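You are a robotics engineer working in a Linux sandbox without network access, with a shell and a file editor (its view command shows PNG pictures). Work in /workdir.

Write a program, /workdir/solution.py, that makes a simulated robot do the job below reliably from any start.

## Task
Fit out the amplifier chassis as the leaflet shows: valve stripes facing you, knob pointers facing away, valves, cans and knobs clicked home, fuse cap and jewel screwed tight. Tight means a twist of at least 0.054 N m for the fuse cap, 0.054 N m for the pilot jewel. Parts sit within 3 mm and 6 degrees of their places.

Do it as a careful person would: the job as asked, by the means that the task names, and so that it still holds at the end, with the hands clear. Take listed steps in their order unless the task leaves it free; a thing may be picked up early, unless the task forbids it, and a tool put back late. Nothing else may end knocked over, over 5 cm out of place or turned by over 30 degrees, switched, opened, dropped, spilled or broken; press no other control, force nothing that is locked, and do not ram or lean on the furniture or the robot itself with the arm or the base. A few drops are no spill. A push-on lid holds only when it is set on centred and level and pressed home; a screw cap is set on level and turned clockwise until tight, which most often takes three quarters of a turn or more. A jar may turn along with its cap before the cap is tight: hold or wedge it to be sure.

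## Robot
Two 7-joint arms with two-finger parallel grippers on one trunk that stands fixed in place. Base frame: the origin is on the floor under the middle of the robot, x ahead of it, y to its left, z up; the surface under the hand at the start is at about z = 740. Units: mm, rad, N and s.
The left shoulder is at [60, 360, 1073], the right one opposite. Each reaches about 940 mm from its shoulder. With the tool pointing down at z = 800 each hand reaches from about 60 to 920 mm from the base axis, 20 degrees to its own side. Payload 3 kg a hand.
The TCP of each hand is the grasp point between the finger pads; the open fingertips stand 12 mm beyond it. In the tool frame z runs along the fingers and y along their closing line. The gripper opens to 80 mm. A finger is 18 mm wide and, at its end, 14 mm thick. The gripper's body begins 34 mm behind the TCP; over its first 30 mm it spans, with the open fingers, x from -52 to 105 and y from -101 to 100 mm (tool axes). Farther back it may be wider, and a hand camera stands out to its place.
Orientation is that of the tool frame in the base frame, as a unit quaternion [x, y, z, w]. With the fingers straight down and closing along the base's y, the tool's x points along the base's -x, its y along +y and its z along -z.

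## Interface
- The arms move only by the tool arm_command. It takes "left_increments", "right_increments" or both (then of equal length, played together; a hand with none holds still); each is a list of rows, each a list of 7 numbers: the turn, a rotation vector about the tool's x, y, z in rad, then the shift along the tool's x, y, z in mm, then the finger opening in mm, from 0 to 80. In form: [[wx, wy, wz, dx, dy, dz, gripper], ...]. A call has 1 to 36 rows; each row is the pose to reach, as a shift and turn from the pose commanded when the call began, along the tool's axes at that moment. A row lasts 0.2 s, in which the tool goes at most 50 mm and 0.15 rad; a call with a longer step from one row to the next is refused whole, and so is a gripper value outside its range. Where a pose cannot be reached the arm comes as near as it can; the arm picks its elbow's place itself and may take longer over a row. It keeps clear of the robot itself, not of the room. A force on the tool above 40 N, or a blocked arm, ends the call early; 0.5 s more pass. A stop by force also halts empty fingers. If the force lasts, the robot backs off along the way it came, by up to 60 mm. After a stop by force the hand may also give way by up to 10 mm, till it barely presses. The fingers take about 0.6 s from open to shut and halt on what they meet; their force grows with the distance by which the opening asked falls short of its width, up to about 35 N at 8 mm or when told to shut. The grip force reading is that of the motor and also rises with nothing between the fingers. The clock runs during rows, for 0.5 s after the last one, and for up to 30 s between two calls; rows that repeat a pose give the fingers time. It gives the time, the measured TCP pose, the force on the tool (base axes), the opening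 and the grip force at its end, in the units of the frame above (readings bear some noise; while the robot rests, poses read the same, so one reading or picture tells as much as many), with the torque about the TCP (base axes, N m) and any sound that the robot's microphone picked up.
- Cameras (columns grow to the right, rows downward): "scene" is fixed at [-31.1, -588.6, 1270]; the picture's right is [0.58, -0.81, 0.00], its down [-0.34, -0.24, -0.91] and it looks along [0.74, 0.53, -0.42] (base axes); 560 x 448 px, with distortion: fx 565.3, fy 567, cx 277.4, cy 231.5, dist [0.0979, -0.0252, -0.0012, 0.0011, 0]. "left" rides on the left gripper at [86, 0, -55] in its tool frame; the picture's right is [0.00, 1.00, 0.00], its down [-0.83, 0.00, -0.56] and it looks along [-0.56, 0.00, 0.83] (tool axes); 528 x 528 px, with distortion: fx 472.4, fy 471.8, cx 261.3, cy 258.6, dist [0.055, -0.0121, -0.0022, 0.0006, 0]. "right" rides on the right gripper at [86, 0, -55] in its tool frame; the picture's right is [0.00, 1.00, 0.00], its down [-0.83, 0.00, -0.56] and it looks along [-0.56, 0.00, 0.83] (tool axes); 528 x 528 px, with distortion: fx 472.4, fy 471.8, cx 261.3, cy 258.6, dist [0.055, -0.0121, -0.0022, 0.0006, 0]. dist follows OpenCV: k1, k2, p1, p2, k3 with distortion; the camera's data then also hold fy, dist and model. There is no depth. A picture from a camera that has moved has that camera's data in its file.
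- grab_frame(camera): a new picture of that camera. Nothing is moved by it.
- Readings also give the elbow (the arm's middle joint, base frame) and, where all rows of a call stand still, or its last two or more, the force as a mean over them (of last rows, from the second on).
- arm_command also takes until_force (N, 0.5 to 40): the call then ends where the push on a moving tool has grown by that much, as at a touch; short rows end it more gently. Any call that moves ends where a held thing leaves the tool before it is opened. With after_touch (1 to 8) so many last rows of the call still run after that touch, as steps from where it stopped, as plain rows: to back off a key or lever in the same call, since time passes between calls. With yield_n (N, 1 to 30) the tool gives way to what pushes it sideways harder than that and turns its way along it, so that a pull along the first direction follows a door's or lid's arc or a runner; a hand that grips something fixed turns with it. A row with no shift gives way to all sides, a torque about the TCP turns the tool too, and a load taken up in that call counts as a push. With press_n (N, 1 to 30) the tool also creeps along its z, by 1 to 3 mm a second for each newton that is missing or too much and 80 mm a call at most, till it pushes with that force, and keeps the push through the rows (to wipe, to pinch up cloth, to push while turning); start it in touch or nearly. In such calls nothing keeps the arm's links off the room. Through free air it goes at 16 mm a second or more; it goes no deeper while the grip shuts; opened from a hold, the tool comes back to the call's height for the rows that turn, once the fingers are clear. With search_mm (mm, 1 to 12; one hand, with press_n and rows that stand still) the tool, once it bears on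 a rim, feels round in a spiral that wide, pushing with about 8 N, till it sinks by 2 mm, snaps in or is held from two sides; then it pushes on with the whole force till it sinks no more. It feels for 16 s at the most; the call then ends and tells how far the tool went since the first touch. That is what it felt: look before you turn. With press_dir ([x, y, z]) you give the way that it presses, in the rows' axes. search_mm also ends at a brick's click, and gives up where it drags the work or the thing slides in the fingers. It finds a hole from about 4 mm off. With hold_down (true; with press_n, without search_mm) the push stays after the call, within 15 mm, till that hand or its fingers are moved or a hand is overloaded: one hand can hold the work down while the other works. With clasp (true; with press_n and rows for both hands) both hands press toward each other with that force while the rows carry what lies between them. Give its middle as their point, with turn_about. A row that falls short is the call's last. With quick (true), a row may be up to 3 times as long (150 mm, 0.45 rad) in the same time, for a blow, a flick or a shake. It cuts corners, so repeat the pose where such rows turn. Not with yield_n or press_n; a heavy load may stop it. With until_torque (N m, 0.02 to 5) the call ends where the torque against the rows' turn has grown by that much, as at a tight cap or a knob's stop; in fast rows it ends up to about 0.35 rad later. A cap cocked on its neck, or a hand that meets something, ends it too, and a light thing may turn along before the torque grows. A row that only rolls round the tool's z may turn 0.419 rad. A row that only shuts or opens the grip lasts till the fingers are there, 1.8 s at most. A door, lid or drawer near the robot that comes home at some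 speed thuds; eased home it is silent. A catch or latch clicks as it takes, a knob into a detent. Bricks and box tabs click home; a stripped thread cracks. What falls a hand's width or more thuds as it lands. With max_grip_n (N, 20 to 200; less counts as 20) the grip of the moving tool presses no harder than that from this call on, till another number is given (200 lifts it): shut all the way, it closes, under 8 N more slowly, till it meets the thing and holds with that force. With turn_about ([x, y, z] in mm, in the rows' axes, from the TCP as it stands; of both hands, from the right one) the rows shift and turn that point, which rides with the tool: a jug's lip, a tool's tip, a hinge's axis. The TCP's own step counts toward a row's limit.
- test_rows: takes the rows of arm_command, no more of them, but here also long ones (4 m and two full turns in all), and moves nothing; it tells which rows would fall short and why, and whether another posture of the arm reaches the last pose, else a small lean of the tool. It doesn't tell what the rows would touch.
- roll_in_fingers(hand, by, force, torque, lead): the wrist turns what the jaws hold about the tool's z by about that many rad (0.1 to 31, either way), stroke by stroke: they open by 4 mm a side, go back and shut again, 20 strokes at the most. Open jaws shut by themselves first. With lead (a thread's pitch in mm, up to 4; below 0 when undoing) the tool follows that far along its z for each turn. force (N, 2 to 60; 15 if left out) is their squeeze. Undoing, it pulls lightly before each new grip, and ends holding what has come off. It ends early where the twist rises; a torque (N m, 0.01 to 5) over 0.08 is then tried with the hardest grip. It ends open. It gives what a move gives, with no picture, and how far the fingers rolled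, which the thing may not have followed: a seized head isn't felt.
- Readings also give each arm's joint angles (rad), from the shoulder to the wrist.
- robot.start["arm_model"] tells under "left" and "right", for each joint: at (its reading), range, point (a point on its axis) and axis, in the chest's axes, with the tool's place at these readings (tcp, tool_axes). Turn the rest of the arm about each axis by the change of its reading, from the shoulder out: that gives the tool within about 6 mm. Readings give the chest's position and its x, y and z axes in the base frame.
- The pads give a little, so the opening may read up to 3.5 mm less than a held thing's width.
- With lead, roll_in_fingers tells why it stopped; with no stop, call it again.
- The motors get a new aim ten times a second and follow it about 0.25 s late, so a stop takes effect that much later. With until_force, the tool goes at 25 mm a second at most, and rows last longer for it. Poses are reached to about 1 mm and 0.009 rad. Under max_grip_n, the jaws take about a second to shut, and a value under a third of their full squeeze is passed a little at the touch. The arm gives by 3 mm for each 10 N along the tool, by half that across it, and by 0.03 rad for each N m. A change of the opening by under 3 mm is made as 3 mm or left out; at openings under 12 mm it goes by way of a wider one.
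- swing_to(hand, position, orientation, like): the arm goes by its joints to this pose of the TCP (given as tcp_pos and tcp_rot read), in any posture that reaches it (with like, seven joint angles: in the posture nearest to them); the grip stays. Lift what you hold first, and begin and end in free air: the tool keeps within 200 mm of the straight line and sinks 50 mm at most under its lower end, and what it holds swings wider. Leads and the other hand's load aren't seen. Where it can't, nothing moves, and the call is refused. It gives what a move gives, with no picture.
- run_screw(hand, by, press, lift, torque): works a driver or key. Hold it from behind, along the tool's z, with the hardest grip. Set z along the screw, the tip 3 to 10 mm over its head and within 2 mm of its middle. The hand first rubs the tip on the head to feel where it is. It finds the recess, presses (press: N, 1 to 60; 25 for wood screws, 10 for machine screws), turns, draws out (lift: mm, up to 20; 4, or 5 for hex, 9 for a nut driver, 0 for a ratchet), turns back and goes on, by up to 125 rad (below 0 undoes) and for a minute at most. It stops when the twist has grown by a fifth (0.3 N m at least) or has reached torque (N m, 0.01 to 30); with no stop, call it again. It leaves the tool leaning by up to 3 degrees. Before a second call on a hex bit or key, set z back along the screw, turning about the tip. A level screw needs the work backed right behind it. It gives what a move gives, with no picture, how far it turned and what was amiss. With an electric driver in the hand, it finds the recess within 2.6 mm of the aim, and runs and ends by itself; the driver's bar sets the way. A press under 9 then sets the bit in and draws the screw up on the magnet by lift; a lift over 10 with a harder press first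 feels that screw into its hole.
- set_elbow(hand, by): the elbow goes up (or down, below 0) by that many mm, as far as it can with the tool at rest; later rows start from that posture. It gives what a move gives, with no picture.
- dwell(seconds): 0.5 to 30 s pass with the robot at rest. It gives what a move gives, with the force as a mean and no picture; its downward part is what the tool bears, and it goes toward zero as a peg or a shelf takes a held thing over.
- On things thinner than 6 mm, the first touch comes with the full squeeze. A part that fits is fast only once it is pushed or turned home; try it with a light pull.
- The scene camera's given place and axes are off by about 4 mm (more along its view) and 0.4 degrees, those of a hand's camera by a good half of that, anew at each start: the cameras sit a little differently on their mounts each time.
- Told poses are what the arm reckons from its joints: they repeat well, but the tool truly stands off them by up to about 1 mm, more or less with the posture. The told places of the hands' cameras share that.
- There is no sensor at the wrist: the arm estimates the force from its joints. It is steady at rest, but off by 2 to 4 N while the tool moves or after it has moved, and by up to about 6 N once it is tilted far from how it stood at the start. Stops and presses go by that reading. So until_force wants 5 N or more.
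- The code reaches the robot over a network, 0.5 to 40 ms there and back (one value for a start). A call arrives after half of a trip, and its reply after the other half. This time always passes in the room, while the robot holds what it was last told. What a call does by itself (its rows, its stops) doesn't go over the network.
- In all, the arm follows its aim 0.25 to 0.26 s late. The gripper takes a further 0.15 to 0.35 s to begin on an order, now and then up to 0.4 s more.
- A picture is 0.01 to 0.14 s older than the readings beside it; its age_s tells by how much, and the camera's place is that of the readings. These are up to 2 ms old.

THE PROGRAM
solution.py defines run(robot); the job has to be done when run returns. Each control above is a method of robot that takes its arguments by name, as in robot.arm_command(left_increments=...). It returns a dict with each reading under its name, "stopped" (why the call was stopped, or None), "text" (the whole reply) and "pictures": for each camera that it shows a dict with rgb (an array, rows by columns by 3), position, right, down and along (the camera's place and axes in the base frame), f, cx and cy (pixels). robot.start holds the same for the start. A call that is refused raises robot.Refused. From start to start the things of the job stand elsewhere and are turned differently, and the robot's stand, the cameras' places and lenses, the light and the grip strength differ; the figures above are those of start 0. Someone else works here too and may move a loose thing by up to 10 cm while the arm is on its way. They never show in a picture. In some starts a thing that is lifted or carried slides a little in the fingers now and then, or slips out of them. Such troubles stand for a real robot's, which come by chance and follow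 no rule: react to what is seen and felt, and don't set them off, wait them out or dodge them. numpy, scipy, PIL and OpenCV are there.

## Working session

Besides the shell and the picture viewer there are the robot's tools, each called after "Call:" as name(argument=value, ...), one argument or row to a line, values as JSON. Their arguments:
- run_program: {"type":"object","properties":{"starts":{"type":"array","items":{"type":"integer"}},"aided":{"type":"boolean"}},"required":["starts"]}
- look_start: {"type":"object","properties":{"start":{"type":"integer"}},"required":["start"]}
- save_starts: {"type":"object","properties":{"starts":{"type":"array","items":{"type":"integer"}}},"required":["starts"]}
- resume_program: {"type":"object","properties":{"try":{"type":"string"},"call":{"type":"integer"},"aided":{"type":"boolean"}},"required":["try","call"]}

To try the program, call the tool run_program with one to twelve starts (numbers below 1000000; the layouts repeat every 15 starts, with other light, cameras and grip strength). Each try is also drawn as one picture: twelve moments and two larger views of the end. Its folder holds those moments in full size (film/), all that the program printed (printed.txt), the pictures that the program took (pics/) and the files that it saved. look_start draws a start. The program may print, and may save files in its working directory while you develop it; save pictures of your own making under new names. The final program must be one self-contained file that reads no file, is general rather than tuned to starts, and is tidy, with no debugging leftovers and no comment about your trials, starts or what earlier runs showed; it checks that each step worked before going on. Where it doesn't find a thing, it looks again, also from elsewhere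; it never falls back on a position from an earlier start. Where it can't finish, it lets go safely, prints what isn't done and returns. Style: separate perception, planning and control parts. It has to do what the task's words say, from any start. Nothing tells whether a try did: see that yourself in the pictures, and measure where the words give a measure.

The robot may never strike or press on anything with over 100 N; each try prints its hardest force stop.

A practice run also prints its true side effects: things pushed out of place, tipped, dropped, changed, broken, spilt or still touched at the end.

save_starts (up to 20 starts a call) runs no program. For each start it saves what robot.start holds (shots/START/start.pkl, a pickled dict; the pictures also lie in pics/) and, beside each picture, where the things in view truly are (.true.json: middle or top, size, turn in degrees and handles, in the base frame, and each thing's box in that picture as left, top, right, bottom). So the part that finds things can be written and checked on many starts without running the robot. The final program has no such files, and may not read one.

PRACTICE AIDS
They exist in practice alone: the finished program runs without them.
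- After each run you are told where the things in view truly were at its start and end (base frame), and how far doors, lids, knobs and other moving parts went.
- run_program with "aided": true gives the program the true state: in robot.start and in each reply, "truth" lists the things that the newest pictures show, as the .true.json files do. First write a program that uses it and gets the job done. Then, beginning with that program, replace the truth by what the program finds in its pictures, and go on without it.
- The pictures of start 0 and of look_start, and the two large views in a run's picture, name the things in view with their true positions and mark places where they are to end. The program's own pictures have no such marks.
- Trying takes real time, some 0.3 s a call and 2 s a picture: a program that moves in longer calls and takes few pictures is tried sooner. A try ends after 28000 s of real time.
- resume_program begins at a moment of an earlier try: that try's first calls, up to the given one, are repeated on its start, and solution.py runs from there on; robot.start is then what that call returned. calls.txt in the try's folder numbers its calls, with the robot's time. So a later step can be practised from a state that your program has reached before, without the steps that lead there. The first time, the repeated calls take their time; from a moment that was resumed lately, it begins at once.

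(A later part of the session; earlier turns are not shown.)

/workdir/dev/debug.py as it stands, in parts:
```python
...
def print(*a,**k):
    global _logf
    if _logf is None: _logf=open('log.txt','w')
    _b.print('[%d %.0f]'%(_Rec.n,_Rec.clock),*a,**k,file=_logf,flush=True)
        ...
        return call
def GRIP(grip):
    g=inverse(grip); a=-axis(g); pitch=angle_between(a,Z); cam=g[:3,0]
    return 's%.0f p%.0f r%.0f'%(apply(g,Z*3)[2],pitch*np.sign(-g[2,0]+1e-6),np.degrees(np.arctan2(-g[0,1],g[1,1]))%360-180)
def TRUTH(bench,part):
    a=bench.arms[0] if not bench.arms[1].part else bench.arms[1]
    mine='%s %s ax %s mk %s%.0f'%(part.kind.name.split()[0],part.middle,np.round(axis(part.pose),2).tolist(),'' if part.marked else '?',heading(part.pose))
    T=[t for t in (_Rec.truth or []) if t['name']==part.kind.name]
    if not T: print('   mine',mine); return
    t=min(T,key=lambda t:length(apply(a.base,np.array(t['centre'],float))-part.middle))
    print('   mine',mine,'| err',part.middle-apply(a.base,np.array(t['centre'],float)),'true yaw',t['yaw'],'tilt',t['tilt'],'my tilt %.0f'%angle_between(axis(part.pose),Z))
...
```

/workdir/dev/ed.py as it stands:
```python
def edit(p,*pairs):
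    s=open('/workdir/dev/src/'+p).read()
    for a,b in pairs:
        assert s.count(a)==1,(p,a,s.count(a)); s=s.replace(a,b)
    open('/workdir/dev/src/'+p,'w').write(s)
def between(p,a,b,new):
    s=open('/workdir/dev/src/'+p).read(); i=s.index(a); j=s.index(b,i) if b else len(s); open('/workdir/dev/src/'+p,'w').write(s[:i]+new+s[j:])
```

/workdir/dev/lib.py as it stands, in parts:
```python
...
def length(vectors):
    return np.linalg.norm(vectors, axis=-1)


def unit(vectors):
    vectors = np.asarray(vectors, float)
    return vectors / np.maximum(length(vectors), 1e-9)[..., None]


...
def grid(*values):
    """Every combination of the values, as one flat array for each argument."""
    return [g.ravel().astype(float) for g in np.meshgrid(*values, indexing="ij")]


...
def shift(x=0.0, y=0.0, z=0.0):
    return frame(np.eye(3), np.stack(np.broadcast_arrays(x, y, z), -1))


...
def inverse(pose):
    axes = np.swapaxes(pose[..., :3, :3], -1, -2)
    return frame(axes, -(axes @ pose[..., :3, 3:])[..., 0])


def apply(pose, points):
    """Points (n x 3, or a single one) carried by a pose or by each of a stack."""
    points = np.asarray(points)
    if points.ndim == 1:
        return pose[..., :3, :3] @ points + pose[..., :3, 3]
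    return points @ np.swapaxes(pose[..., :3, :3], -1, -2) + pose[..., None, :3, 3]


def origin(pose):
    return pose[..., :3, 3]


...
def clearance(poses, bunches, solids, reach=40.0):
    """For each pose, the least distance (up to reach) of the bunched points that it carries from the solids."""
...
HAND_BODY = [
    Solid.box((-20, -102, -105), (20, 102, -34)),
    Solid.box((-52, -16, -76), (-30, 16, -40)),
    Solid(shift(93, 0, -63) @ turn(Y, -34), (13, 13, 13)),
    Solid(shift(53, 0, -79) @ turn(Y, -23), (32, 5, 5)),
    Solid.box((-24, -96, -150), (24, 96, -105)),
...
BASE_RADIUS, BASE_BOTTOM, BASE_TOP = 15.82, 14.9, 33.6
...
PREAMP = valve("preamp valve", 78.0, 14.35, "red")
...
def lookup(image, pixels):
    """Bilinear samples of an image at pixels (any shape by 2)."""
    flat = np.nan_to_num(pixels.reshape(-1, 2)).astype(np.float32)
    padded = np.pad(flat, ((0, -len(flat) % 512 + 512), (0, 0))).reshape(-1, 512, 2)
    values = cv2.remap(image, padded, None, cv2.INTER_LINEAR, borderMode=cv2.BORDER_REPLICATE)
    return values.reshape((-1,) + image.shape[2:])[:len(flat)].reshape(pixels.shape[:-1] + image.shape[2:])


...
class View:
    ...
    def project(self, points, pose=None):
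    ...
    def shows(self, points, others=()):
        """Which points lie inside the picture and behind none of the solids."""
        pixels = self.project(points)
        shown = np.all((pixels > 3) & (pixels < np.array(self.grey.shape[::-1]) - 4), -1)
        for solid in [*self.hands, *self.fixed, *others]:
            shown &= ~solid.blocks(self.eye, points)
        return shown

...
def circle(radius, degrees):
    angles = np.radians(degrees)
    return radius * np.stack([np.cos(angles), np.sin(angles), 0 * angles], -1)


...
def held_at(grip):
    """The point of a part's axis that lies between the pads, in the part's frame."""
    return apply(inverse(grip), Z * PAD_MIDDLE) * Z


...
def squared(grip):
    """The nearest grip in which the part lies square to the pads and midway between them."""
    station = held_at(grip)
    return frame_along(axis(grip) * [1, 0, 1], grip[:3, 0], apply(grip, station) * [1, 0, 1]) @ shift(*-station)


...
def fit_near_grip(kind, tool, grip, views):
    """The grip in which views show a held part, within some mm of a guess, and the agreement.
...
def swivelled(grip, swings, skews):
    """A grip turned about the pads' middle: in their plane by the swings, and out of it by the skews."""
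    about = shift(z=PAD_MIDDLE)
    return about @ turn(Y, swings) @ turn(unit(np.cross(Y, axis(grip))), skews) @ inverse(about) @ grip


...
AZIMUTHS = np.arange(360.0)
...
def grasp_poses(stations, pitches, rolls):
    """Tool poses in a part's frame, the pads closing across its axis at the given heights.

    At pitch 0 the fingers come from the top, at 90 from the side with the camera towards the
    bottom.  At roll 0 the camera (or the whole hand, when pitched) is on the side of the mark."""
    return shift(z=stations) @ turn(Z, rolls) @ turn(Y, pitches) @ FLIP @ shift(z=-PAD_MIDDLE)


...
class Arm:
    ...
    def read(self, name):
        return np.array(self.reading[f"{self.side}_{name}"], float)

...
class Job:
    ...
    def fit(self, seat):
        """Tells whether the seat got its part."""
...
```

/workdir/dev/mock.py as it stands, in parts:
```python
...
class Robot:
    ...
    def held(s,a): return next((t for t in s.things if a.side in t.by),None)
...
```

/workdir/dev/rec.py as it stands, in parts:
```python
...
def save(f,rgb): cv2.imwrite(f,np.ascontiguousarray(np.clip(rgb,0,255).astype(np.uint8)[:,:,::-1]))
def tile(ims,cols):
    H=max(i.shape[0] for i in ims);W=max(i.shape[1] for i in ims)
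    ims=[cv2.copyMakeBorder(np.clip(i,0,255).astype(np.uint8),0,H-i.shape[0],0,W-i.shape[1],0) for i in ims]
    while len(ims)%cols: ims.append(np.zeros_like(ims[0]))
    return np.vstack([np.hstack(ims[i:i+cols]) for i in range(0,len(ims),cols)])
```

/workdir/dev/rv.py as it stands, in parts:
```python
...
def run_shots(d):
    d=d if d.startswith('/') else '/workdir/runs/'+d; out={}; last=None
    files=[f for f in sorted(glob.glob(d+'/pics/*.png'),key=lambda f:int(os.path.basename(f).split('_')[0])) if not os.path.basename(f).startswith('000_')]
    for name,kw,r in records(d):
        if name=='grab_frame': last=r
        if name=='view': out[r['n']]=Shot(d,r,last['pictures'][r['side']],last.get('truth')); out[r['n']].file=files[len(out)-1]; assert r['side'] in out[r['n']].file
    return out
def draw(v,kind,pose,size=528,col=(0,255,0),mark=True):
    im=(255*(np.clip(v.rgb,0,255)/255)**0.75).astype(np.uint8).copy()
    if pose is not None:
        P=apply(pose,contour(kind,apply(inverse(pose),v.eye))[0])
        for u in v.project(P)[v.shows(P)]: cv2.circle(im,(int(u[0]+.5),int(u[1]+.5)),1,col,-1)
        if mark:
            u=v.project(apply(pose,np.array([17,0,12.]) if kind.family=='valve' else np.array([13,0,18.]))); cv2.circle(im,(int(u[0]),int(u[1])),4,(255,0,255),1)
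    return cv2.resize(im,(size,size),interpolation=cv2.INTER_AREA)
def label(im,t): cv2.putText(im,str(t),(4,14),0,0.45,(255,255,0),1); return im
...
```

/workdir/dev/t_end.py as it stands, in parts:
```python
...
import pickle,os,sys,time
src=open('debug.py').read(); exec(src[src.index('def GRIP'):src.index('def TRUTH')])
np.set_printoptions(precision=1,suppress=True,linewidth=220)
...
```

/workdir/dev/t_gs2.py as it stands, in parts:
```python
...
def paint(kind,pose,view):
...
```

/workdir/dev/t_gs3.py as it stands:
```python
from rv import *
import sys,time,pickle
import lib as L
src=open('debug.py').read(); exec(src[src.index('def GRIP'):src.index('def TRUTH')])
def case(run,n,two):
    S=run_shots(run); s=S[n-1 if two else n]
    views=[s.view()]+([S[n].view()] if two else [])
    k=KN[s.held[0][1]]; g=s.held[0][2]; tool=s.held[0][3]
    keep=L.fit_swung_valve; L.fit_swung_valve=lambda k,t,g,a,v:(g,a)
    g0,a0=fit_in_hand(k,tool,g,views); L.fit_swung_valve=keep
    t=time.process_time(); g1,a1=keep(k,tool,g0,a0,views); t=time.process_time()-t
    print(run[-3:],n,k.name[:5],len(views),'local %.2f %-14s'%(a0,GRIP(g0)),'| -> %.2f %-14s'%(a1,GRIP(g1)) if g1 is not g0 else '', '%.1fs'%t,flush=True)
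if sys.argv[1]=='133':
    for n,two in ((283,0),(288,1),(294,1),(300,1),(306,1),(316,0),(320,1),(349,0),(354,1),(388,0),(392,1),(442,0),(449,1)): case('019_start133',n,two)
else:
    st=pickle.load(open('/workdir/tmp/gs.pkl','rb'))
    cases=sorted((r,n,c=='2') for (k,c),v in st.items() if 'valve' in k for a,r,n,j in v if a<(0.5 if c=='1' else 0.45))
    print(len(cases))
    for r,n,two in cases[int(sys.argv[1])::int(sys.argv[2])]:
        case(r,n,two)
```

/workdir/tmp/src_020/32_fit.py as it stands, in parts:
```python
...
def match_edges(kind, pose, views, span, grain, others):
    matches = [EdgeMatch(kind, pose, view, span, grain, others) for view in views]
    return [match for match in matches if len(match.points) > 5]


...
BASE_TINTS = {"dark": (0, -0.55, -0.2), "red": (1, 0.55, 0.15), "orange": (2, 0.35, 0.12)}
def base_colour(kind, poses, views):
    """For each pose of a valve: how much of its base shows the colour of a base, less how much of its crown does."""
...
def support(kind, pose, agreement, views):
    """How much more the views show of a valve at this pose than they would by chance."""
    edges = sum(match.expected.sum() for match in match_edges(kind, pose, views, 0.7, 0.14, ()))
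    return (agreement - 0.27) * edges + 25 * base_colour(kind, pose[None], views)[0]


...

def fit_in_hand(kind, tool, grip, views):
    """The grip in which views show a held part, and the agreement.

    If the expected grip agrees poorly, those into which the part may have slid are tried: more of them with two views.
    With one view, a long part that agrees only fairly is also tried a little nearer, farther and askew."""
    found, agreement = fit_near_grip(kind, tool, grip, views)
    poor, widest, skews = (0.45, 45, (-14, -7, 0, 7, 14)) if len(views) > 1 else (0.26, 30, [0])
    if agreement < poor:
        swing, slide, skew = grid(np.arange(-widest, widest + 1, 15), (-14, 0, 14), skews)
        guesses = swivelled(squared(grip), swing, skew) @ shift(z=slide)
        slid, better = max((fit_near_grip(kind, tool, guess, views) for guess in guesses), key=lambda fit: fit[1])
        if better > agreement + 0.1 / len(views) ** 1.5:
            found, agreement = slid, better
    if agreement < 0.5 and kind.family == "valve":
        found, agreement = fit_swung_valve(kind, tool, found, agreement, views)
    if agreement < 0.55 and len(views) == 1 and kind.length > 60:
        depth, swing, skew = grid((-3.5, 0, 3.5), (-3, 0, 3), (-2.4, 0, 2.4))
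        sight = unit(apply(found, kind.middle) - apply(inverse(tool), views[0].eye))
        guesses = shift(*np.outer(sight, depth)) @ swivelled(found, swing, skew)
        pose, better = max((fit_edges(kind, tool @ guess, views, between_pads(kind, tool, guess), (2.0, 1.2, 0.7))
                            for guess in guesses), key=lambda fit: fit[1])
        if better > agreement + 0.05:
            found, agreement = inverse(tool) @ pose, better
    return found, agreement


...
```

View /workdir/tmp/m.png

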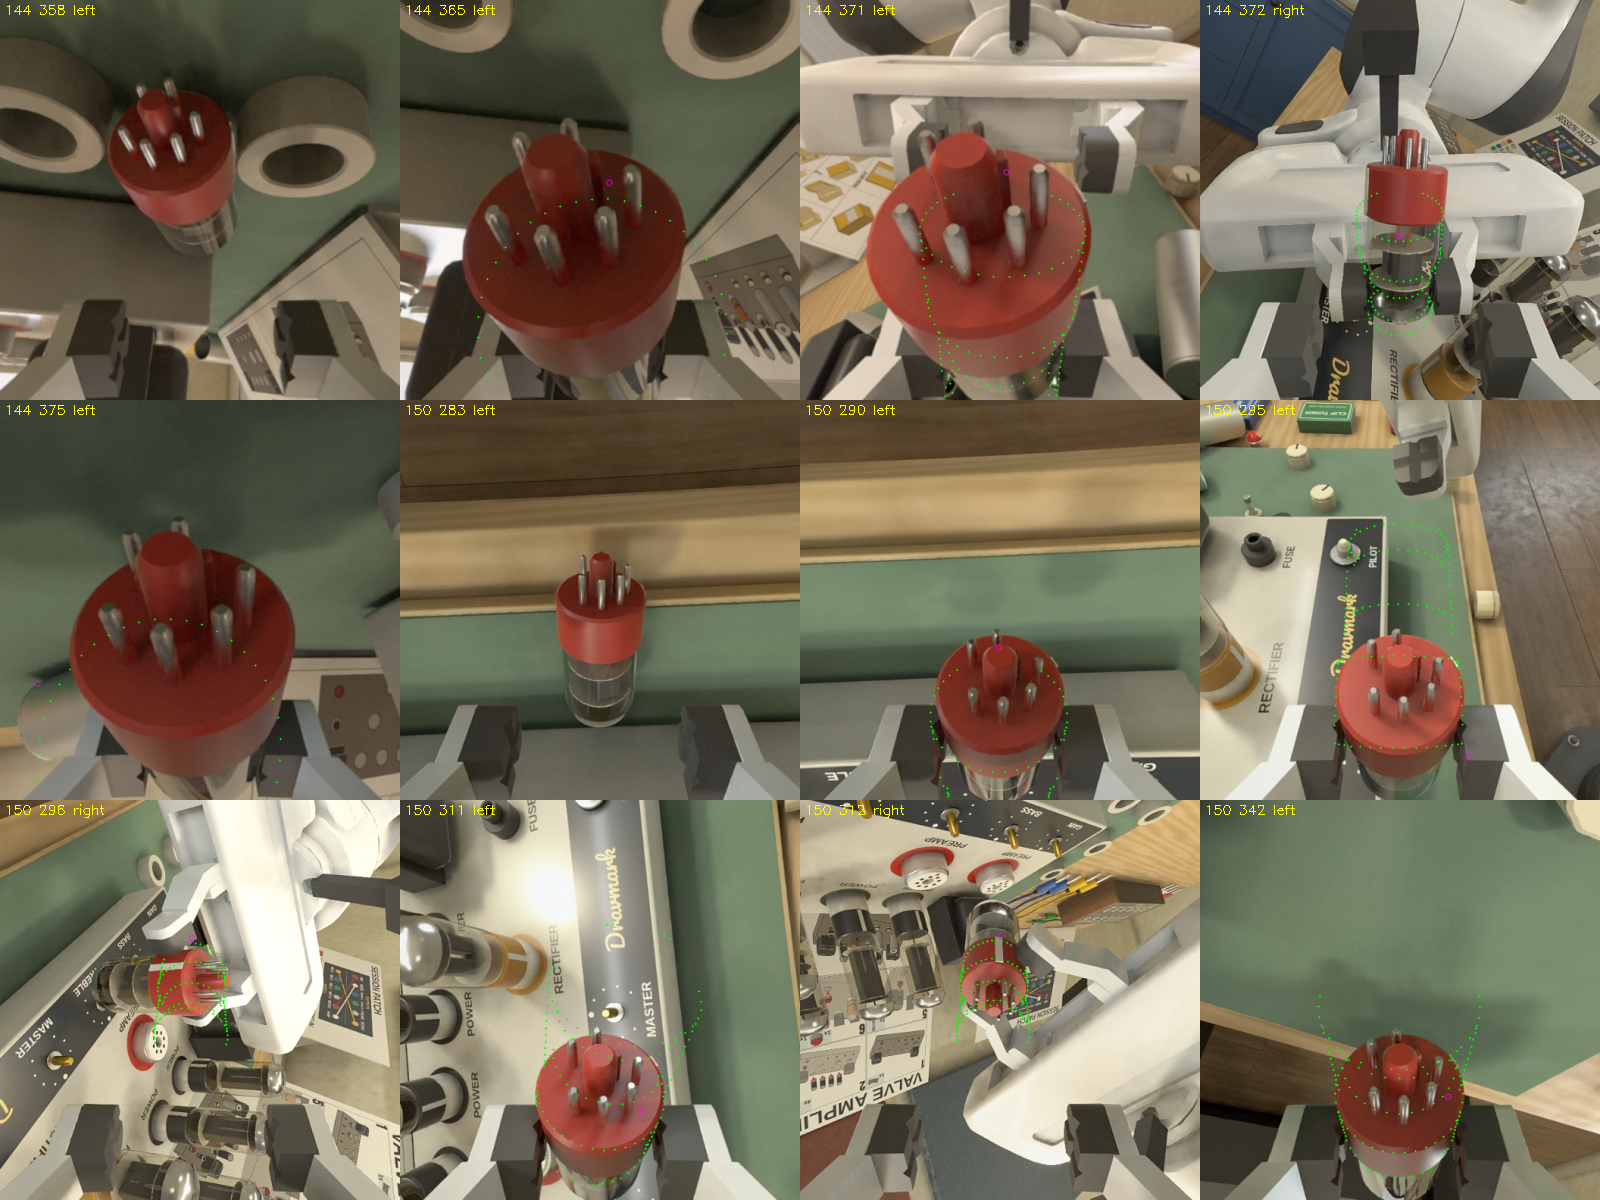

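```bash
cd /workdir/dev; export OMP_NUM_THREADS=1; cat > /tmp/e6.py <<'EOF'
from ed import *
between('32_fit.py','def base_colour(','def support(','''def base_colour(kind, poses, views):
    """For each pose of a valve: how much of its base shows the colour of a base, less how much of its crown does."""
    channel, limit, spread = BASE_TINTS[kind.paint[0][3]]
    shares, angles = grid(np.linspace(0.1, 0.9, 5), AZIMUTHS[::15])
    outward, shares = circle(1, angles), shares[:, None]
    patches = [(BASE_RADIUS * outward + Z * (BASE_BOTTOM + shares * (BASE_TOP - BASE_BOTTOM)), outward, 1.0),
               ((6 + 9 * shares) * outward + Z * BASE_BOTTOM, -Z, 0.4),
               (13 * outward + Z * (kind.length - 16 + 11 * shares), outward, -1.0)]
    total = np.zeros(len(poses))
    for view, (spots, normals, weight) in itertools.product(views, patches):
        facing = np.maximum(np.sum(unit(apply(inverse(poses), view.eye)[:, None] - spots) * normals, -1), 0)
        tones = lookup(view.tones, view.project(apply(poses, spots))) - view.mat_tone
        alike = np.clip((tones[..., channel] - limit) / spread, -1 if weight > 0 else 0, 1)
        total += weight * np.sum(facing * view.shows(apply(poses, spots)) * alike, 1) / 38
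    return total


''')
EOF
cat ed.py; PYTHONPATH=. python3 /tmp/e6.py; grep -n -A3 'def support' src/32_fit.py | head; python3 build.py lib
cat >> t_gs3.py <<'EOF'
EOF
sed -i "s/^if sys.argv\[1\]=='133':/if sys.argv[1]=='new':\n    for n,two in ((365,0),(372,1),(375,0)): case('020_start144',n,two)\n    for n,two in ((290,0),(296,1),(302,1),(308,1),(312,1),(318,1),(331,1),(342,0)): case('020_start150',n,two)\nelif sys.argv[1]=='133':/" t_gs3.py; python3 t_gs3.py new;  python3 t_gs3.py 133
```

```text
def edit(p,*pairs):
    s=open('/workdir/dev/src/'+p).read()
    for a,b in pairs:
        assert s.count(a)==1,(p,a,s.count(a)); s=s.replace(a,b)
    open('/workdir/dev/src/'+p,'w').write(s)
def between(p,a,b,new):
    s=open('/workdir/dev/src/'+p).read(); i=s.index(a); j=s.index(b,i) if b else len(s); open('/workdir/dev/src/'+p,'w').write(s[:i]+new+s[j:])
224:def support(kind, pose, agreement, views):
225-    """How much more the views show of a valve at this pose than they would by chance."""
226-    edges = sum(match.expected.sum() for match in match_edges(kind, pose, views, 0.7, 0.14, ()))
227-    return (agreement - 0.27) * edges + 25 * base_colour(kind, pose[None], views)[0]
swung 30 gain 25
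144 365 pream 1 local 0.39 s65 p126 r176  | -> 0.35 s57 p79 r176   2.5s
swung 1 gain -21
144 372 pream 2 local 0.37 s64 p121 r176   0.4s
swung 8 gain 2
144 375 pream 1 local 0.39 s63 p113 r-111  1.0s
swung 7 gain 38
150 290 pream 1 local 0.48 s28 p91 r180   | -> 0.66 s29 p105 r180  0.8s
swung 30 gain 111
150 296 pream 2 local 0.29 s11 p-136 r109 | -> 0.59 s29 p106 r109  4.2s
swung 6 gain 13
150 302 pream 2 local 0.34 s9 p-118 r-109  0.6s
swung 15 gain 8
150 308 pream 2 local 0.38 s19 p-82 r51    2.3s
swung 30 gain 2
150 312 pream 2 local 0.48 s21 p-74 r65    2.4s
swung 30 gain -1
150 318 pream 2 local 0.48 s21 p-75 r63    2.2s
swung 30 gain 8
150 331 pream 2 local 0.49 s20 p-76 r64    2.1s
swung 30 gain 18
150 342 pream 1 local 0.45 s20 p-76 r64   | -> 0.47 s35 p37 r64    1.6s
swung 18 gain 14
133 283 recti 1 local 0.43 s42 p-61 r0     0.8s
swung 14 gain 46
133 288 recti 2 local 0.29 s38 p-59 r0    | -> 0.39 s15 p-161 r0   1.1s
swung 30 gain 68
133 294 recti 2 local 0.37 s50 p-45 r-24  | -> 0.52 s14 p-161 r-24 1.9s
swung 30 gain 78
133 300 recti 2 local 0.34 s57 p0 r-24    | -> 0.44 s14 p-160 r-24 2.3s
swung 30 gain 45
133 306 recti 2 local 0.34 s59 p1 r3      | -> 0.33 s5 p-169 r3    2.1s
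swung 30 gain 39
133 316 recti 1 local 0.31 s26 p93 r0     | -> 0.55 s50 p-53 r0    1.2s
swung 30 gain 57
133 320 recti 2 local 0.34 s47 p125 r-179 | -> 0.41 s41 p-67 r-179 2.1s
swung 30 gain 43
133 349 recti 1 local 0.43 s62 p-8 r25    | -> 0.49 s28 p176 r25   1.2s
swung 30 gain 92
133 354 recti 2 local 0.38 s65 p-3 r-147  | -> 0.44 s27 p177 r-147 1.8s
swung 30 gain 34
133 388 recti 1 local 0.44 s32 p91 r0     | -> 0.52 s11 p-39 r0    1.2s
swung 30 gain 53
133 392 recti 2 local 0.41 s32 p102 r-179 | -> 0.43 s66 p-89 r-179 1.9s
swung 30 gain 43
133 442 recti 1 local 0.46 s74 p5 r25     | -> 0.53 s13 p-175 r25  1.3s
swung 30 gain 81
133 449 recti 2 local 0.37 s77 p4 r-180   | -> 0.41 s16 p-176 r-180 1.9s
```

```bash
cd /workdir/dev; export OMP_NUM_THREADS=1; cat > t_v.py <<'EOF'
from rv import *
import sys,time
src=open('debug.py').read(); exec(src[src.index('def GRIP'):src.index('def TRUTH')])
ims=[]
def G(s,p): return inverse(grasp_poses(np.array([float(s)]),np.array([float(p)]),np.zeros(1))[0])
for run,ns,g in (('020_start144',(372,),G(64,121)),('020_start150',(302,308,312,318,331),G(29,106))):
    S=run_shots(run)
    for n in ns:
        s=S[n-1]; V=[s.view(),S[n].view()]; k=PREAMP; tool=s.held[0][3]
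        g1,a1=fit_near_grip(k,tool,g,V); g0,a0=fit_near_grip(k,tool,s.held[0][2],V)
        print(n,'true',GRIP(g1),'%.2f sup %.0f col %.2f'%(a1,support(k,tool@g1,a1,V),base_colour(k,(tool@g1)[None],V)[0]),'held',GRIP(g0),'%.2f sup %.0f col %.2f'%(a0,support(k,tool@g0,a0,V),base_colour(k,(tool@g0)[None],V)[0]))
        swing, station = grid(np.arange(0, 360, 15), np.arange(7, k.length - 4, 11))
        gs = swivelled(squared(g0), swing, 0 * swing) @ shift(z=held_at(g0)[2] - station)
        gs = gs[clearance(gs, k.points, HAND_BODY[:4], 10) > -6]
        col=base_colour(k,tool@gs,V); o=np.argsort(-col)
        t=time.process_time(); F=[fit_near_grip(k,tool,q,V) for q in gs[o]]; su=np.array([support(k,tool@q,a,V) for q,a in F])
        print('    ',len(gs),'%.0fs'%(time.process_time()-t),[(int(i),'%.2f'%col[o[i]],GRIP(F[i][0]),'%.2f'%F[i][1],int(su[i])) for i in np.argsort(-su)[:4]])
        if n in (372,312): ims+=[label(draw(v,k,tool@g1,400),n) for v in V]
save('/workdir/tmp/m.png',tile(ims,4))
EOF
rm -f ../tmp/m.png; python3 t_v.py
```

```text
372 true s63 p121 r-0 0.27 sup 24 col 0.93 held s58 p80 r176 0.31 sup 31 col 0.85
     136 11s [(5, '0.72', 's66 p111 r176', '0.28', 36), (1, '1.05', 's65 p113 r176', '0.28', 34), (2, '0.91', 's59 p79 r176', '0.32', 31), (0, '1.35', 's60 p90 r176', '0.28', 30)]
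302 true s31 p99 r-0 0.37 sup 65 col 1.78 held s13 p-136 r-109 0.26 sup 20 col 0.86
     136 9s [(14, '0.95', 's35 p70 r-109', '0.31', 55), (2, '1.57', 's39 p57 r-109', '0.32', 53), (8, '1.12', 's34 p41 r-109', '0.32', 52), (4, '1.48', 's37 p31 r-109', '0.28', 49)]
308 true s26 p108 r-0 0.32 sup 51 col 1.64 held s10 p-116 r51 0.29 sup 29 col 1.01
     136 8s [(45, '0.25', 's21 p-74 r51', '0.46', 49), (18, '0.76', 's36 p61 r51', '0.32', 49), (7, '0.96', 's35 p15 r51', '0.34', 48), (43, '0.30', 's20 p-76 r51', '0.45', 48)]
312 true s26 p107 r-0 0.31 sup 41 col 1.34 held s21 p-79 r65 0.36 sup 18 col 0.05
     134 8s [(10, '0.90', 's36 p23 r65', '0.32', 47), (12, '0.82', 's40 p39 r65', '0.34', 47), (17, '0.63', 's35 p15 r65', '0.31', 45), (25, '0.47', 's38 p52 r65', '0.33', 45)]
318 true s25 p103 r-0 0.32 sup 55 col 1.78 held s19 p-78 r63 0.40 sup 34 col 0.31
     133 8s [(37, '0.32', 's39 p51 r63', '0.30', 44), (6, '0.90', 's41 p41 r63', '0.31', 43), (10, '0.81', 's36 p24 r63', '0.30', 41), (31, '0.40', 's19 p-80 r63', '0.43', 40)]
331 true s27 p102 r0 0.32 sup 58 col 1.92 held s20 p-76 r64 0.49 sup 49 col 0.26
     133 8s [(4, '1.11', 's38 p29 r64', '0.33', 57), (3, '1.16', 's41 p40 r64', '0.32', 50), (36, '0.40', 's20 p-76 r64', '0.49', 49), (8, '1.04', 's36 p11 r64', '0.29', 43)]
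```

View /workdir/tmp/m.png

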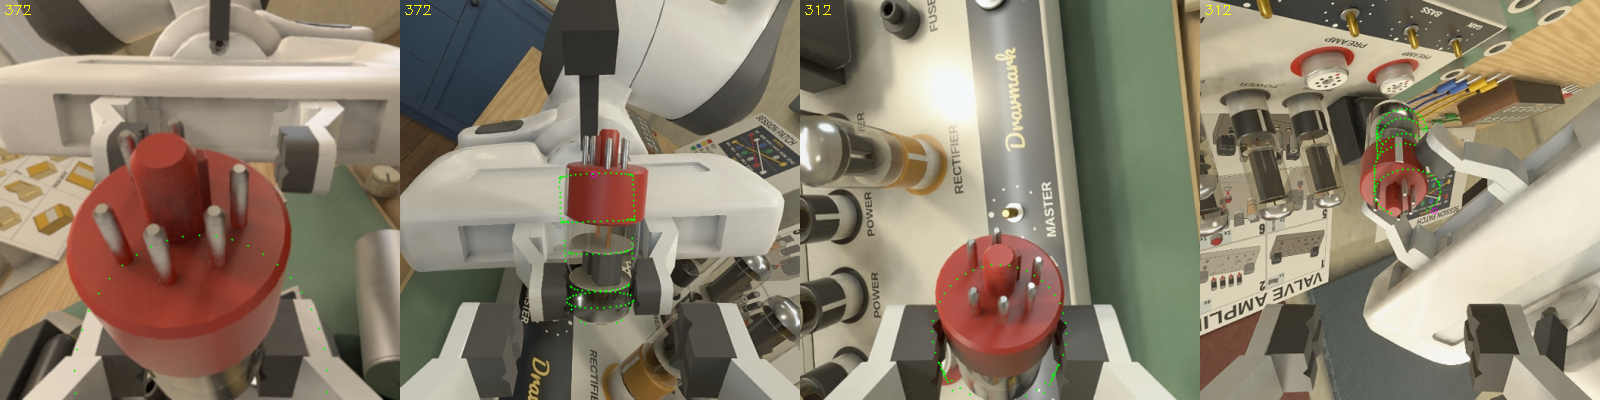

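```bash
cd /workdir/dev; export OMP_NUM_THREADS=1; cat > /tmp/e7.py <<'EOF'
from ed import *
between('32_fit.py','def base_colour(','def fit_in_hand(','''def base_colour(kind, tool, grips, views):
    """For each grip of a valve: how much of the pictures its base covers with the colour of a base, less what its crown does."""
    channel, limit, spread = BASE_TINTS[kind.paint[0][3]]
    shares, angles = grid(np.linspace(0.1, 0.9, 5), AZIMUTHS[::15])
    outward, shares = circle(1, angles), shares[:, None]
    patches = [(BASE_RADIUS * outward + Z * (BASE_BOTTOM + shares * (BASE_TOP - BASE_BOTTOM)), outward, 1.0),
               ((6 + 9 * shares) * outward + Z * BASE_BOTTOM, -Z, 0.4),
               (13 * outward + Z * (kind.length - 16 + 11 * shares), outward, -1.0)]
    poses, total = tool @ grips, np.zeros(len(grips))
    for view, (spots, normals, weight) in itertools.product(views, patches):
        sights = apply(inverse(poses), view.eye)[:, None] - spots
        areas = np.maximum(np.sum(unit(sights) * normals, -1), 0) * (length(view.eye - origin(tool)) / length(sights)) ** 2
        tones = lookup(view.tones, view.project(apply(poses, spots))) - view.mat_tone
        alike = np.clip((tones[..., channel] - limit) / spread, -1 if weight > 0 else 0, 1)
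        total += weight * np.sum(areas * view.shows(apply(poses, spots)) * alike, 1) / 38
    return total


def support(kind, tool, grip, agreement, views):
    """How much more the views show of a valve in this grip than they would by chance."""
    edges = sum(match.expected.sum() for match in match_edges(kind, tool @ grip, views, 0.7, 0.14, ()))
    return (agreement - 0.27) * edges + 25 * base_colour(kind, tool, grip[None], views)[0]


def fit_swung_valve(kind, tool, grip, agreement, views):
    """Of all the ways in which a valve can hang between the pads, one that is clearly likelier than this grip, or else this."""
    def likeliest(guesses):
        return guesses[np.argsort(-base_colour(kind, tool, guesses, views))[:24]]

    swing, station = grid(np.arange(0, 360, 15), np.arange(7, kind.length - 4, 11))
    guesses = swivelled(squared(grip), swing, 0 * swing) @ shift(z=held_at(grip)[2] - station)
    guesses = likeliest(guesses[clearance(guesses, kind.points, HAND_BODY[:4], 10) > -6])
    askew = np.concatenate([swivelled(guess, np.zeros(4), np.array([-14, -7, 7, 14])) for guess in guesses])
    fits = [fit_near_grip(kind, tool, guess, views) for guess in [*guesses, *likeliest(askew)]]
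    gains = [support(kind, tool, *fit, views) for fit in fits] - support(kind, tool, grip, agreement, views)
    print('swung gain %.0f' % gains.max(), GRIP(fits[gains.argmax()][0]), '%.2f' % fits[gains.argmax()][1])  #D
    return fits[gains.argmax()] if gains.max() > 20 else (grip, agreement)


''')
edit('32_fit.py',('''    if agreement < 0.5 and kind.family == "valve":
''','''    if agreement < 0.5 and len(views) > 1 and kind.family == "valve":
'''))
EOF
PYTHONPATH=. python3 /tmp/e7.py; python3 build.py lib; python3 t_gs3.py new | grep -B1 ' 2 local' | grep -v '^--';  python3 t_gs3.py 133 | grep -B1 ' 2 local'| grep -v '^--'
```

```text
Traceback (most recent call last):
  File "/workdir/dev/t_gs3.py", line 14, in <module>
    for n,two in ((365,0),(372,1),(375,0)): case('020_start144',n,two)
                                            ~~~~^^^^^^^^^^^^^^^^^^^^^^
  File "/workdir/dev/t_gs3.py", line 11, in case
    t=time.process_time(); g1,a1=keep(k,tool,g0,a0,views); t=time.process_time()-t
                                 ~~~~^^^^^^^^^^^^^^^^^^^^
  File "/workdir/dev/lib.py", line 797, in fit_swung_valve
    print('swung gain %.0f' % gains.max(), GRIP(fits[gains.argmax()][0]), '%.2f' % fits[gains.argmax()][1])  #D
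                                           ^^^^
NameError: name 'GRIP' is not defined
Traceback (most recent call last):
  File "/workdir/dev/t_gs3.py", line 17, in <module>
    for n,two in ((283,0),(288,1),(294,1),(300,1),(306,1),(316,0),(320,1),(349,0),(354,1),(388,0),(392,1),(442,0),(449,1)): case('019_start133',n,two)
                                                                                                                            ~~~~^^^^^^^^^^^^^^^^^^^^^^
  File "/workdir/dev/t_gs3.py", line 11, in case
    t=time.process_time(); g1,a1=keep(k,tool,g0,a0,views); t=time.process_time()-t
                                 ~~~~^^^^^^^^^^^^^^^^^^^^
  File "/workdir/dev/lib.py", line 797, in fit_swung_valve
    print('swung gain %.0f' % gains.max(), GRIP(fits[gains.argmax()][0]), '%.2f' % fits[gains.argmax()][1])  #D
                                           ^^^^
NameError: name 'GRIP' is not defined
```

```bash
cd /workdir/dev; export OMP_NUM_THREADS=1; sed -i "s/^def case(run,n,two):/L.GRIP=GRIP\ndef case(run,n,two):/" t_gs3.py; grep -n GRIP mock.py | head -3; python3 t_gs3.py new > /tmp/a.txt & python3 t_gs3.py 133 > /tmp/b.txt; wait; cat /tmp/a.txt /tmp/b.txt | paste - - | cut -c1-170
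```

```text
177:def GRIP(grip):
183:  GRIP=GRIP,TRUTH=lambda *a:0,SHOW=lambda *a:0,GIVE_UP=lambda j,s:R.note('GAVE UP',s),OVERTIME=lambda:R.clock>3500,SKIP=lambda s:False)
swung gain 79 s66 p106 r176 0.41	144 365 pream 1 local 0.39 s65 p126 r176  | -> 0.41 s66 p106 r176  2.8s
swung gain 64 s68 p107 r176 0.36	144 372 pream 2 local 0.37 s64 p121 r176  | -> 0.36 s68 p107 r176  3.4s
swung gain 5 s71 p115 r-111 0.30	144 375 pream 1 local 0.39 s63 p113 r-111  2.3s
swung gain 39 s29 p105 r180 0.66	150 290 pream 1 local 0.48 s28 p91 r180   | -> 0.66 s29 p105 r180  2.3s
swung gain 118 s29 p106 r109 0.59	150 296 pream 2 local 0.29 s11 p-136 r109 | -> 0.59 s29 p106 r109  3.1s
swung gain 18 s39 p57 r-109 0.34	150 302 pream 2 local 0.34 s9 p-118 r-109  3.1s
swung gain 23 s37 p49 r51 0.35	150 308 pream 2 local 0.38 s19 p-82 r51   | -> 0.35 s37 p49 r51    3.3s
swung gain 23 s38 p30 r65 0.33	150 312 pream 2 local 0.48 s21 p-74 r65   | -> 0.33 s38 p30 r65    3.3s
swung gain 30 s41 p42 r63 0.34	150 318 pream 2 local 0.48 s21 p-75 r63   | -> 0.34 s41 p42 r63    3.0s
swung gain 31 s38 p29 r64 0.33	150 331 pream 2 local 0.49 s20 p-76 r64   | -> 0.33 s38 p29 r64    3.0s
swung gain 37 s35 p37 r64 0.47	150 342 pream 1 local 0.45 s20 p-76 r64   | -> 0.47 s35 p37 r64    2.2s
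swung gain 13 s19 p-173 r0 0.36	133 283 recti 1 local 0.43 s42 p-61 r0     2.5s
swung gain 52 s15 p-161 r0 0.39	133 288 recti 2 local 0.29 s38 p-59 r0    | -> 0.39 s15 p-161 r0   3.5s
swung gain 73 s14 p-161 r-24 0.52	133 294 recti 2 local 0.37 s50 p-45 r-24  | -> 0.52 s14 p-161 r-24 3.4s
swung gain 90 s14 p-160 r-24 0.44	133 300 recti 2 local 0.34 s57 p0 r-24    | -> 0.44 s14 p-160 r-24 3.3s
swung gain 59 s16 p-145 r3 0.29	133 306 recti 2 local 0.34 s59 p1 r3      | -> 0.29 s16 p-145 r3   3.3s
swung gain 46 s50 p-53 r0 0.55	133 316 recti 1 local 0.31 s26 p93 r0     | -> 0.55 s50 p-53 r0    2.1s
swung gain 89 s49 p-65 r-179 0.41	133 320 recti 2 local 0.34 s47 p125 r-179 | -> 0.41 s49 p-65 r-179 3.1s
swung gain 50 s28 p176 r25 0.49	133 349 recti 1 local 0.43 s62 p-8 r25    | -> 0.49 s28 p176 r25   1.8s
swung gain 117 s27 p177 r-147 0.44	133 354 recti 2 local 0.38 s65 p-3 r-147  | -> 0.44 s27 p177 r-147 3.0s
swung gain 40 s73 p-40 r0 0.47	133 388 recti 1 local 0.44 s32 p91 r0     | -> 0.47 s73 p-40 r0    1.8s
swung gain 78 s66 p-89 r-179 0.43	133 392 recti 2 local 0.41 s32 p102 r-179 | -> 0.43 s66 p-89 r-179 3.2s
swung gain 42 s13 p-175 r25 0.53	133 442 recti 1 local 0.46 s74 p5 r25     | -> 0.53 s13 p-175 r25  2.0s
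swung gain 110 s16 p-176 r-180 0.41	133 449 recti 2 local 0.37 s77 p4 r-180   | -> 0.41 s16 p-176 r-180 2.9s
```

```bash
cd /workdir/dev; export OMP_NUM_THREADS=1; cat > t_gs4.py <<'EOF'
import sys,re,glob
me=int(sys.argv[1]); sys.argv=['x','none']
exec(open('t_gs3.py').read().split("if sys.argv[1]=='new'")[0])
cases=[]
for d in sorted(glob.glob('/workdir/runs/01[479]*')+glob.glob('/workdir/runs/020*')):
    if d.endswith(('019_start133','020_start150')): continue
    for n,a in re.findall(r'\[(\d+) \d+\] grip \w+ 2 agree ([\d.]+)',open(d+'/log.txt').read()):
        if float(a)<0.5: cases.append((d.split('/')[-1],int(n)))
for r,n in cases[me::2]:
    S=run_shots(r)
    if n in S and n-1 in S and S[n-1].held and 'valve' in S[n-1].held[0][1]: case(r,n,True)
EOF
timeout 570 python3 t_gs4.py 0 > /tmp/a.txt 2>&1 & timeout 570 python3 t_gs4.py 1 > /tmp/b.txt 2>&1; wait; cat /tmp/a.txt /tmp/b.txt | paste - - | sort -k3 -n -r | cut -c1-170 | head -30; cat /tmp/a.txt /tmp/b.txt | grep -c local
```

```text
swung gain 27 s16 p-86 r8 0.27	122 258 power 2 local 0.37 s19 p-70 r8    | -> 0.27 s16 p-86 r8    5.8s
swung gain 22 s94 p102 r-37 0.25	116 138 power 2 local 0.46 s88 p-0 r-37   | -> 0.25 s94 p102 r-37  3.1s
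swung gain 18 s65 p74 r-109 0.52	127 314 recti 2 local 0.45 s66 p76 r-109   6.4s
swung gain 18 s16 p91 r71 0.58	120 277 recti 2 local 0.48 s15 p88 r71     3.0s
swung gain 17 s16 p92 r123 0.53	116 258 power 2 local 0.42 s15 p92 r123    2.8s
swung gain 15 s25 p135 r-27 0.54	115 288 power 2 local 0.46 s22 p134 r-27   2.7s
swung gain 14 s58 p91 r-170 0.53	124 224 power 2 local 0.45 s60 p90 r-170   4.1s
swung gain 14 s5 p-108 r-93 0.40	115 270 power 2 local 0.48 s44 p77 r-93    2.9s
swung gain 13 s23 p91 r-180 0.51	119 286 recti 2 local 0.43 s24 p90 r-180   2.6s
swung gain 13 s21 p74 r135 0.42	125 527 pream 2 local 0.44 s26 p114 r135   5.6s
swung gain 12 s96 p-70 r103 0.26	121 147 power 2 local 0.46 s30 p77 r103    3.1s
swung gain 12 s86 p93 r108 0.46	119 229 power 2 local 0.44 s86 p95 r108    2.8s
swung gain 11 s22 p-70 r-53 0.31	122 264 power 2 local 0.33 s22 p-77 r-53   4.0s
swung gain 10 s17 p76 r180 0.43	122 67 power 2 local 0.36 s16 p74 r180    5.7s
swung gain 10 s17 p-122 r0 0.49	126 111 power 2 local 0.45 s18 p-120 r0    7.2s
swung gain 9 s24 p89 r90 0.55	114 319 power 2 local 0.49 s24 p90 r90     2.9s
swung gain 9 s17 p77 r-148 0.54	124 316 pream 2 local 0.47 s19 p76 r-148   3.5s
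swung gain 8 s63 p-106 r0 0.43	125 334 power 2 local 0.36 s60 p-108 r0    4.1s
swung gain 8 s51 p76 r175 0.51	124 66 power 2 local 0.49 s53 p76 r175    3.7s
swung gain 6 s96 p-74 r-57 0.44	112 238 power 2 local 0.41 s95 p-76 r-57   2.9s
swung gain 6 s49 p-108 r-54 0.33	125 352 power 2 local 0.38 s69 p-130 r-54  3.1s
swung gain 6 s31 p77 r170 0.49	121 139 power 2 local 0.45 s31 p77 r170    2.8s
swung gain 5 s56 p-105 r-0 0.44	125 167 power 2 local 0.40 s52 p-107 r-0   6.1s
swung gain 5 s25 p89 r-90 0.49	112 438 pream 2 local 0.46 s25 p89 r-90    2.8s
swung gain 5 s18 p-104 r-87 0.42	122 348 recti 2 local 0.40 s17 p-103 r-87  6.5s
swung gain 5 s15 p-120 r153 0.45	115 342 power 2 local 0.43 s15 p-119 r153  3.2s
swung gain 4 s85 p-53 r91 0.35	125 237 power 2 local 0.40 s90 p1 r91      4.4s
swung gain 4 s52 p-107 r-0 0.41	125 116 power 2 local 0.39 s52 p-108 r-0   4.4s
swung gain 4 s50 p-104 r-75 0.39	125 181 power 2 local 0.37 s52 p-107 r-75  3.4s
swung gain 4 s27 p88 r-135 0.41	118 219 power 2 local 0.40 s24 p86 r-135   2.6s
143
```

```bash
cd /workdir/dev; export OMP_NUM_THREADS=1; cat > /tmp/e8.py <<'EOF'
from ed import *
edit('32_fit.py',('''    gains = [support(kind, tool, *fit, views) for fit in fits] - support(kind, tool, grip, agreement, views)
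    print('swung gain %.0f' % gains.max(), GRIP(fits[gains.argmax()][0]), '%.2f' % fits[gains.argmax()][1])  #D
    return fits[gains.argmax()] if gains.max() > 20 else (grip, agreement)
''','''    fits = [(grip, agreement)] + [fit for fit in fits if fit[1] > 0.35]
    supports = np.array([support(kind, tool, *fit, views) for fit in fits])
    print('swung gain %.0f' % (supports.max() - supports[0]), GRIP(fits[supports.argmax()][0]), '%.2f' % fits[supports.argmax()][1])  #D
    return fits[supports.argmax() if supports.max() > supports[0] + 25 else 0]
'''))
EOF
PYTHONPATH=. python3 /tmp/e8.py; python3 build.py lib; python3 t_gs3.py new > /tmp/a.txt & python3 t_gs3.py 133 > /tmp/b.txt; wait; cat /tmp/a.txt /tmp/b.txt | paste - - | grep ' 2 local'| cut -c1-170; python3 calls.py 020_start151 929-941; rm -f ../tmp/m.png; python3 rv.py 500 3 020_start151 931 941 943
```

```text
swung gain 64 s68 p107 r176 0.36	144 372 pream 2 local 0.37 s64 p121 r176  | -> 0.36 s68 p107 r176  2.8s
swung gain 118 s29 p106 r109 0.59	150 296 pream 2 local 0.29 s11 p-136 r109 | -> 0.59 s29 p106 r109  2.8s
swung gain 0 s9 p-118 r-109 0.34	150 302 pream 2 local 0.34 s9 p-118 r-109  2.7s
swung gain 7 s20 p-76 r51 0.44	150 308 pream 2 local 0.38 s19 p-82 r51    2.8s
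swung gain 11 s4 p-73 r65 0.37	150 312 pream 2 local 0.48 s21 p-74 r65    2.8s
swung gain 0 s21 p-75 r63 0.48	150 318 pream 2 local 0.48 s21 p-75 r63    2.5s
swung gain 3 s2 p-74 r64 0.36	150 331 pream 2 local 0.49 s20 p-76 r64    3.1s
swung gain 52 s15 p-161 r0 0.39	133 288 recti 2 local 0.29 s38 p-59 r0    | -> 0.39 s15 p-161 r0   4.1s
swung gain 73 s14 p-161 r-24 0.52	133 294 recti 2 local 0.37 s50 p-45 r-24  | -> 0.52 s14 p-161 r-24 2.9s
swung gain 90 s14 p-160 r-24 0.44	133 300 recti 2 local 0.34 s57 p0 r-24    | -> 0.44 s14 p-160 r-24 2.8s
swung gain 0 s59 p1 r3 0.34	133 306 recti 2 local 0.34 s59 p1 r3       3.0s
swung gain 89 s49 p-65 r-179 0.41	133 320 recti 2 local 0.34 s47 p125 r-179 | -> 0.41 s49 p-65 r-179 2.7s
swung gain 117 s27 p177 r-147 0.44	133 354 recti 2 local 0.38 s65 p-3 r-147  | -> 0.44 s27 p177 r-147 3.2s
swung gain 78 s66 p-89 r-179 0.43	133 392 recti 2 local 0.41 s32 p102 r-179 | -> 0.43 s66 p-89 r-179 2.6s
swung gain 110 s16 p-176 r-180 0.41	133 449 recti 2 local 0.37 s77 p4 r-180   | -> 0.41 s16 p-176 r-180 2.4s
929 grab_frame
930 1701.5 r 15 [-0.03, 1.23, 0.86, 3.7, 59.55, 39.0, 0.0] {} -> [560.1, -338.8, 803.6] F [0.3, -1.7, -0.4] T [0.03, 0.01, 0.03] op 21.6  
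931 grab_frame
932 1702.5 r 2 [-0.0, 0.0, -0.0, -9.29, -0.05, 12.51, 0.0] {} -> [559.4, -340.2, 787.9] F [-0.2, -1.8, -0.1] T [-0.06, -0.03, 0.04] op 21.6  
933 1703.3 r 1 [-0.0, 0.0, -0.0, -0.51, -0.36, -0.6, 0.0] {} -> [560.5, -339.7, 788.0] F [-0.1, -2.3, -0.6] T [-0.05, -0.08, -0.02] op 21.6  
934 1704.0 r 1 [0.01, -0.0, 0.0, 0.05, 0.54, -0.0, 0.0] {} -> [559.2, -338.7, 788.1] F [0.0, -1.2, -0.6] T [-0.14, -0.08, -0.04] op 21.6  
935 1706.0 r 8 [-0.01, -0.0, -0.0, -14.28, -0.86, 18.13, 0.0] {'until_force': 6} -> [560.4, -339.3, 771.7] F [-0.9, -1.0, 0.3] T [-0.07, -0.1, 0.2] op 21.6 stopped in row 8 (right h ['the right wrist leant on something, up to 12 N']
936 1707.1 r 3 [-0.0, -0.0, -0.0, -3.96, 0.34, 5.37, 0.0] {'until_force': 6} -> [563.0, -338.6, 770.3] F [-1.5, -1.3, 2.5] T [-0.19, -0.15, 0.14] op 21.6  ['the right wrist leant on something, up to 27 N']
937 1707.9 r 1 [0.0, 0.0, 0.0, 0.0, 0.0, 0.0, 34.3] {} -> [563.1, -338.5, 770.3] F [-1.2, -1.6, 0.0] T [-0.14, -0.13, 0.14] op 34.6 stopped in row 1 (right h ['the right wrist leant on something, up to 28 N']
938 1709.4 r 5 [0.0, 0.0, 0.0, -0.0, -0.0, -50.0, 34.3] {} -> [573.3, -307.7, 809.1] F [-1.8, -2.4, -1.0] T [-0.09, -0.16, 0.14] op 34.6  
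939 1713.0 r 9 [-0.37, -0.69, 0.31, 46.56, -14.74, 5.07, 34.3] {} -> [574.9, -349.9, 834.6] F [0.2, -0.5, -0.1] T [0.08, 0.0, -0.19] op 34.6  
940 grab_frame
941 1717.0 r 16 [0.27, 0.49, 1.83, -26.88, -14.39, 7.72, 34.3] {} -> [601.7, -337.9, 823.2] F [-0.1, 0.0, -2.1] T [-0.08, -0.08, -0.06] op 34.6  
Traceback (most recent call last):
  File "/workdir/dev/rv.py", line 38, in <module>
    s=S[int(a)]; v=s.view(); k=p=None
      ~^^^^^^^^
KeyError: 941
```

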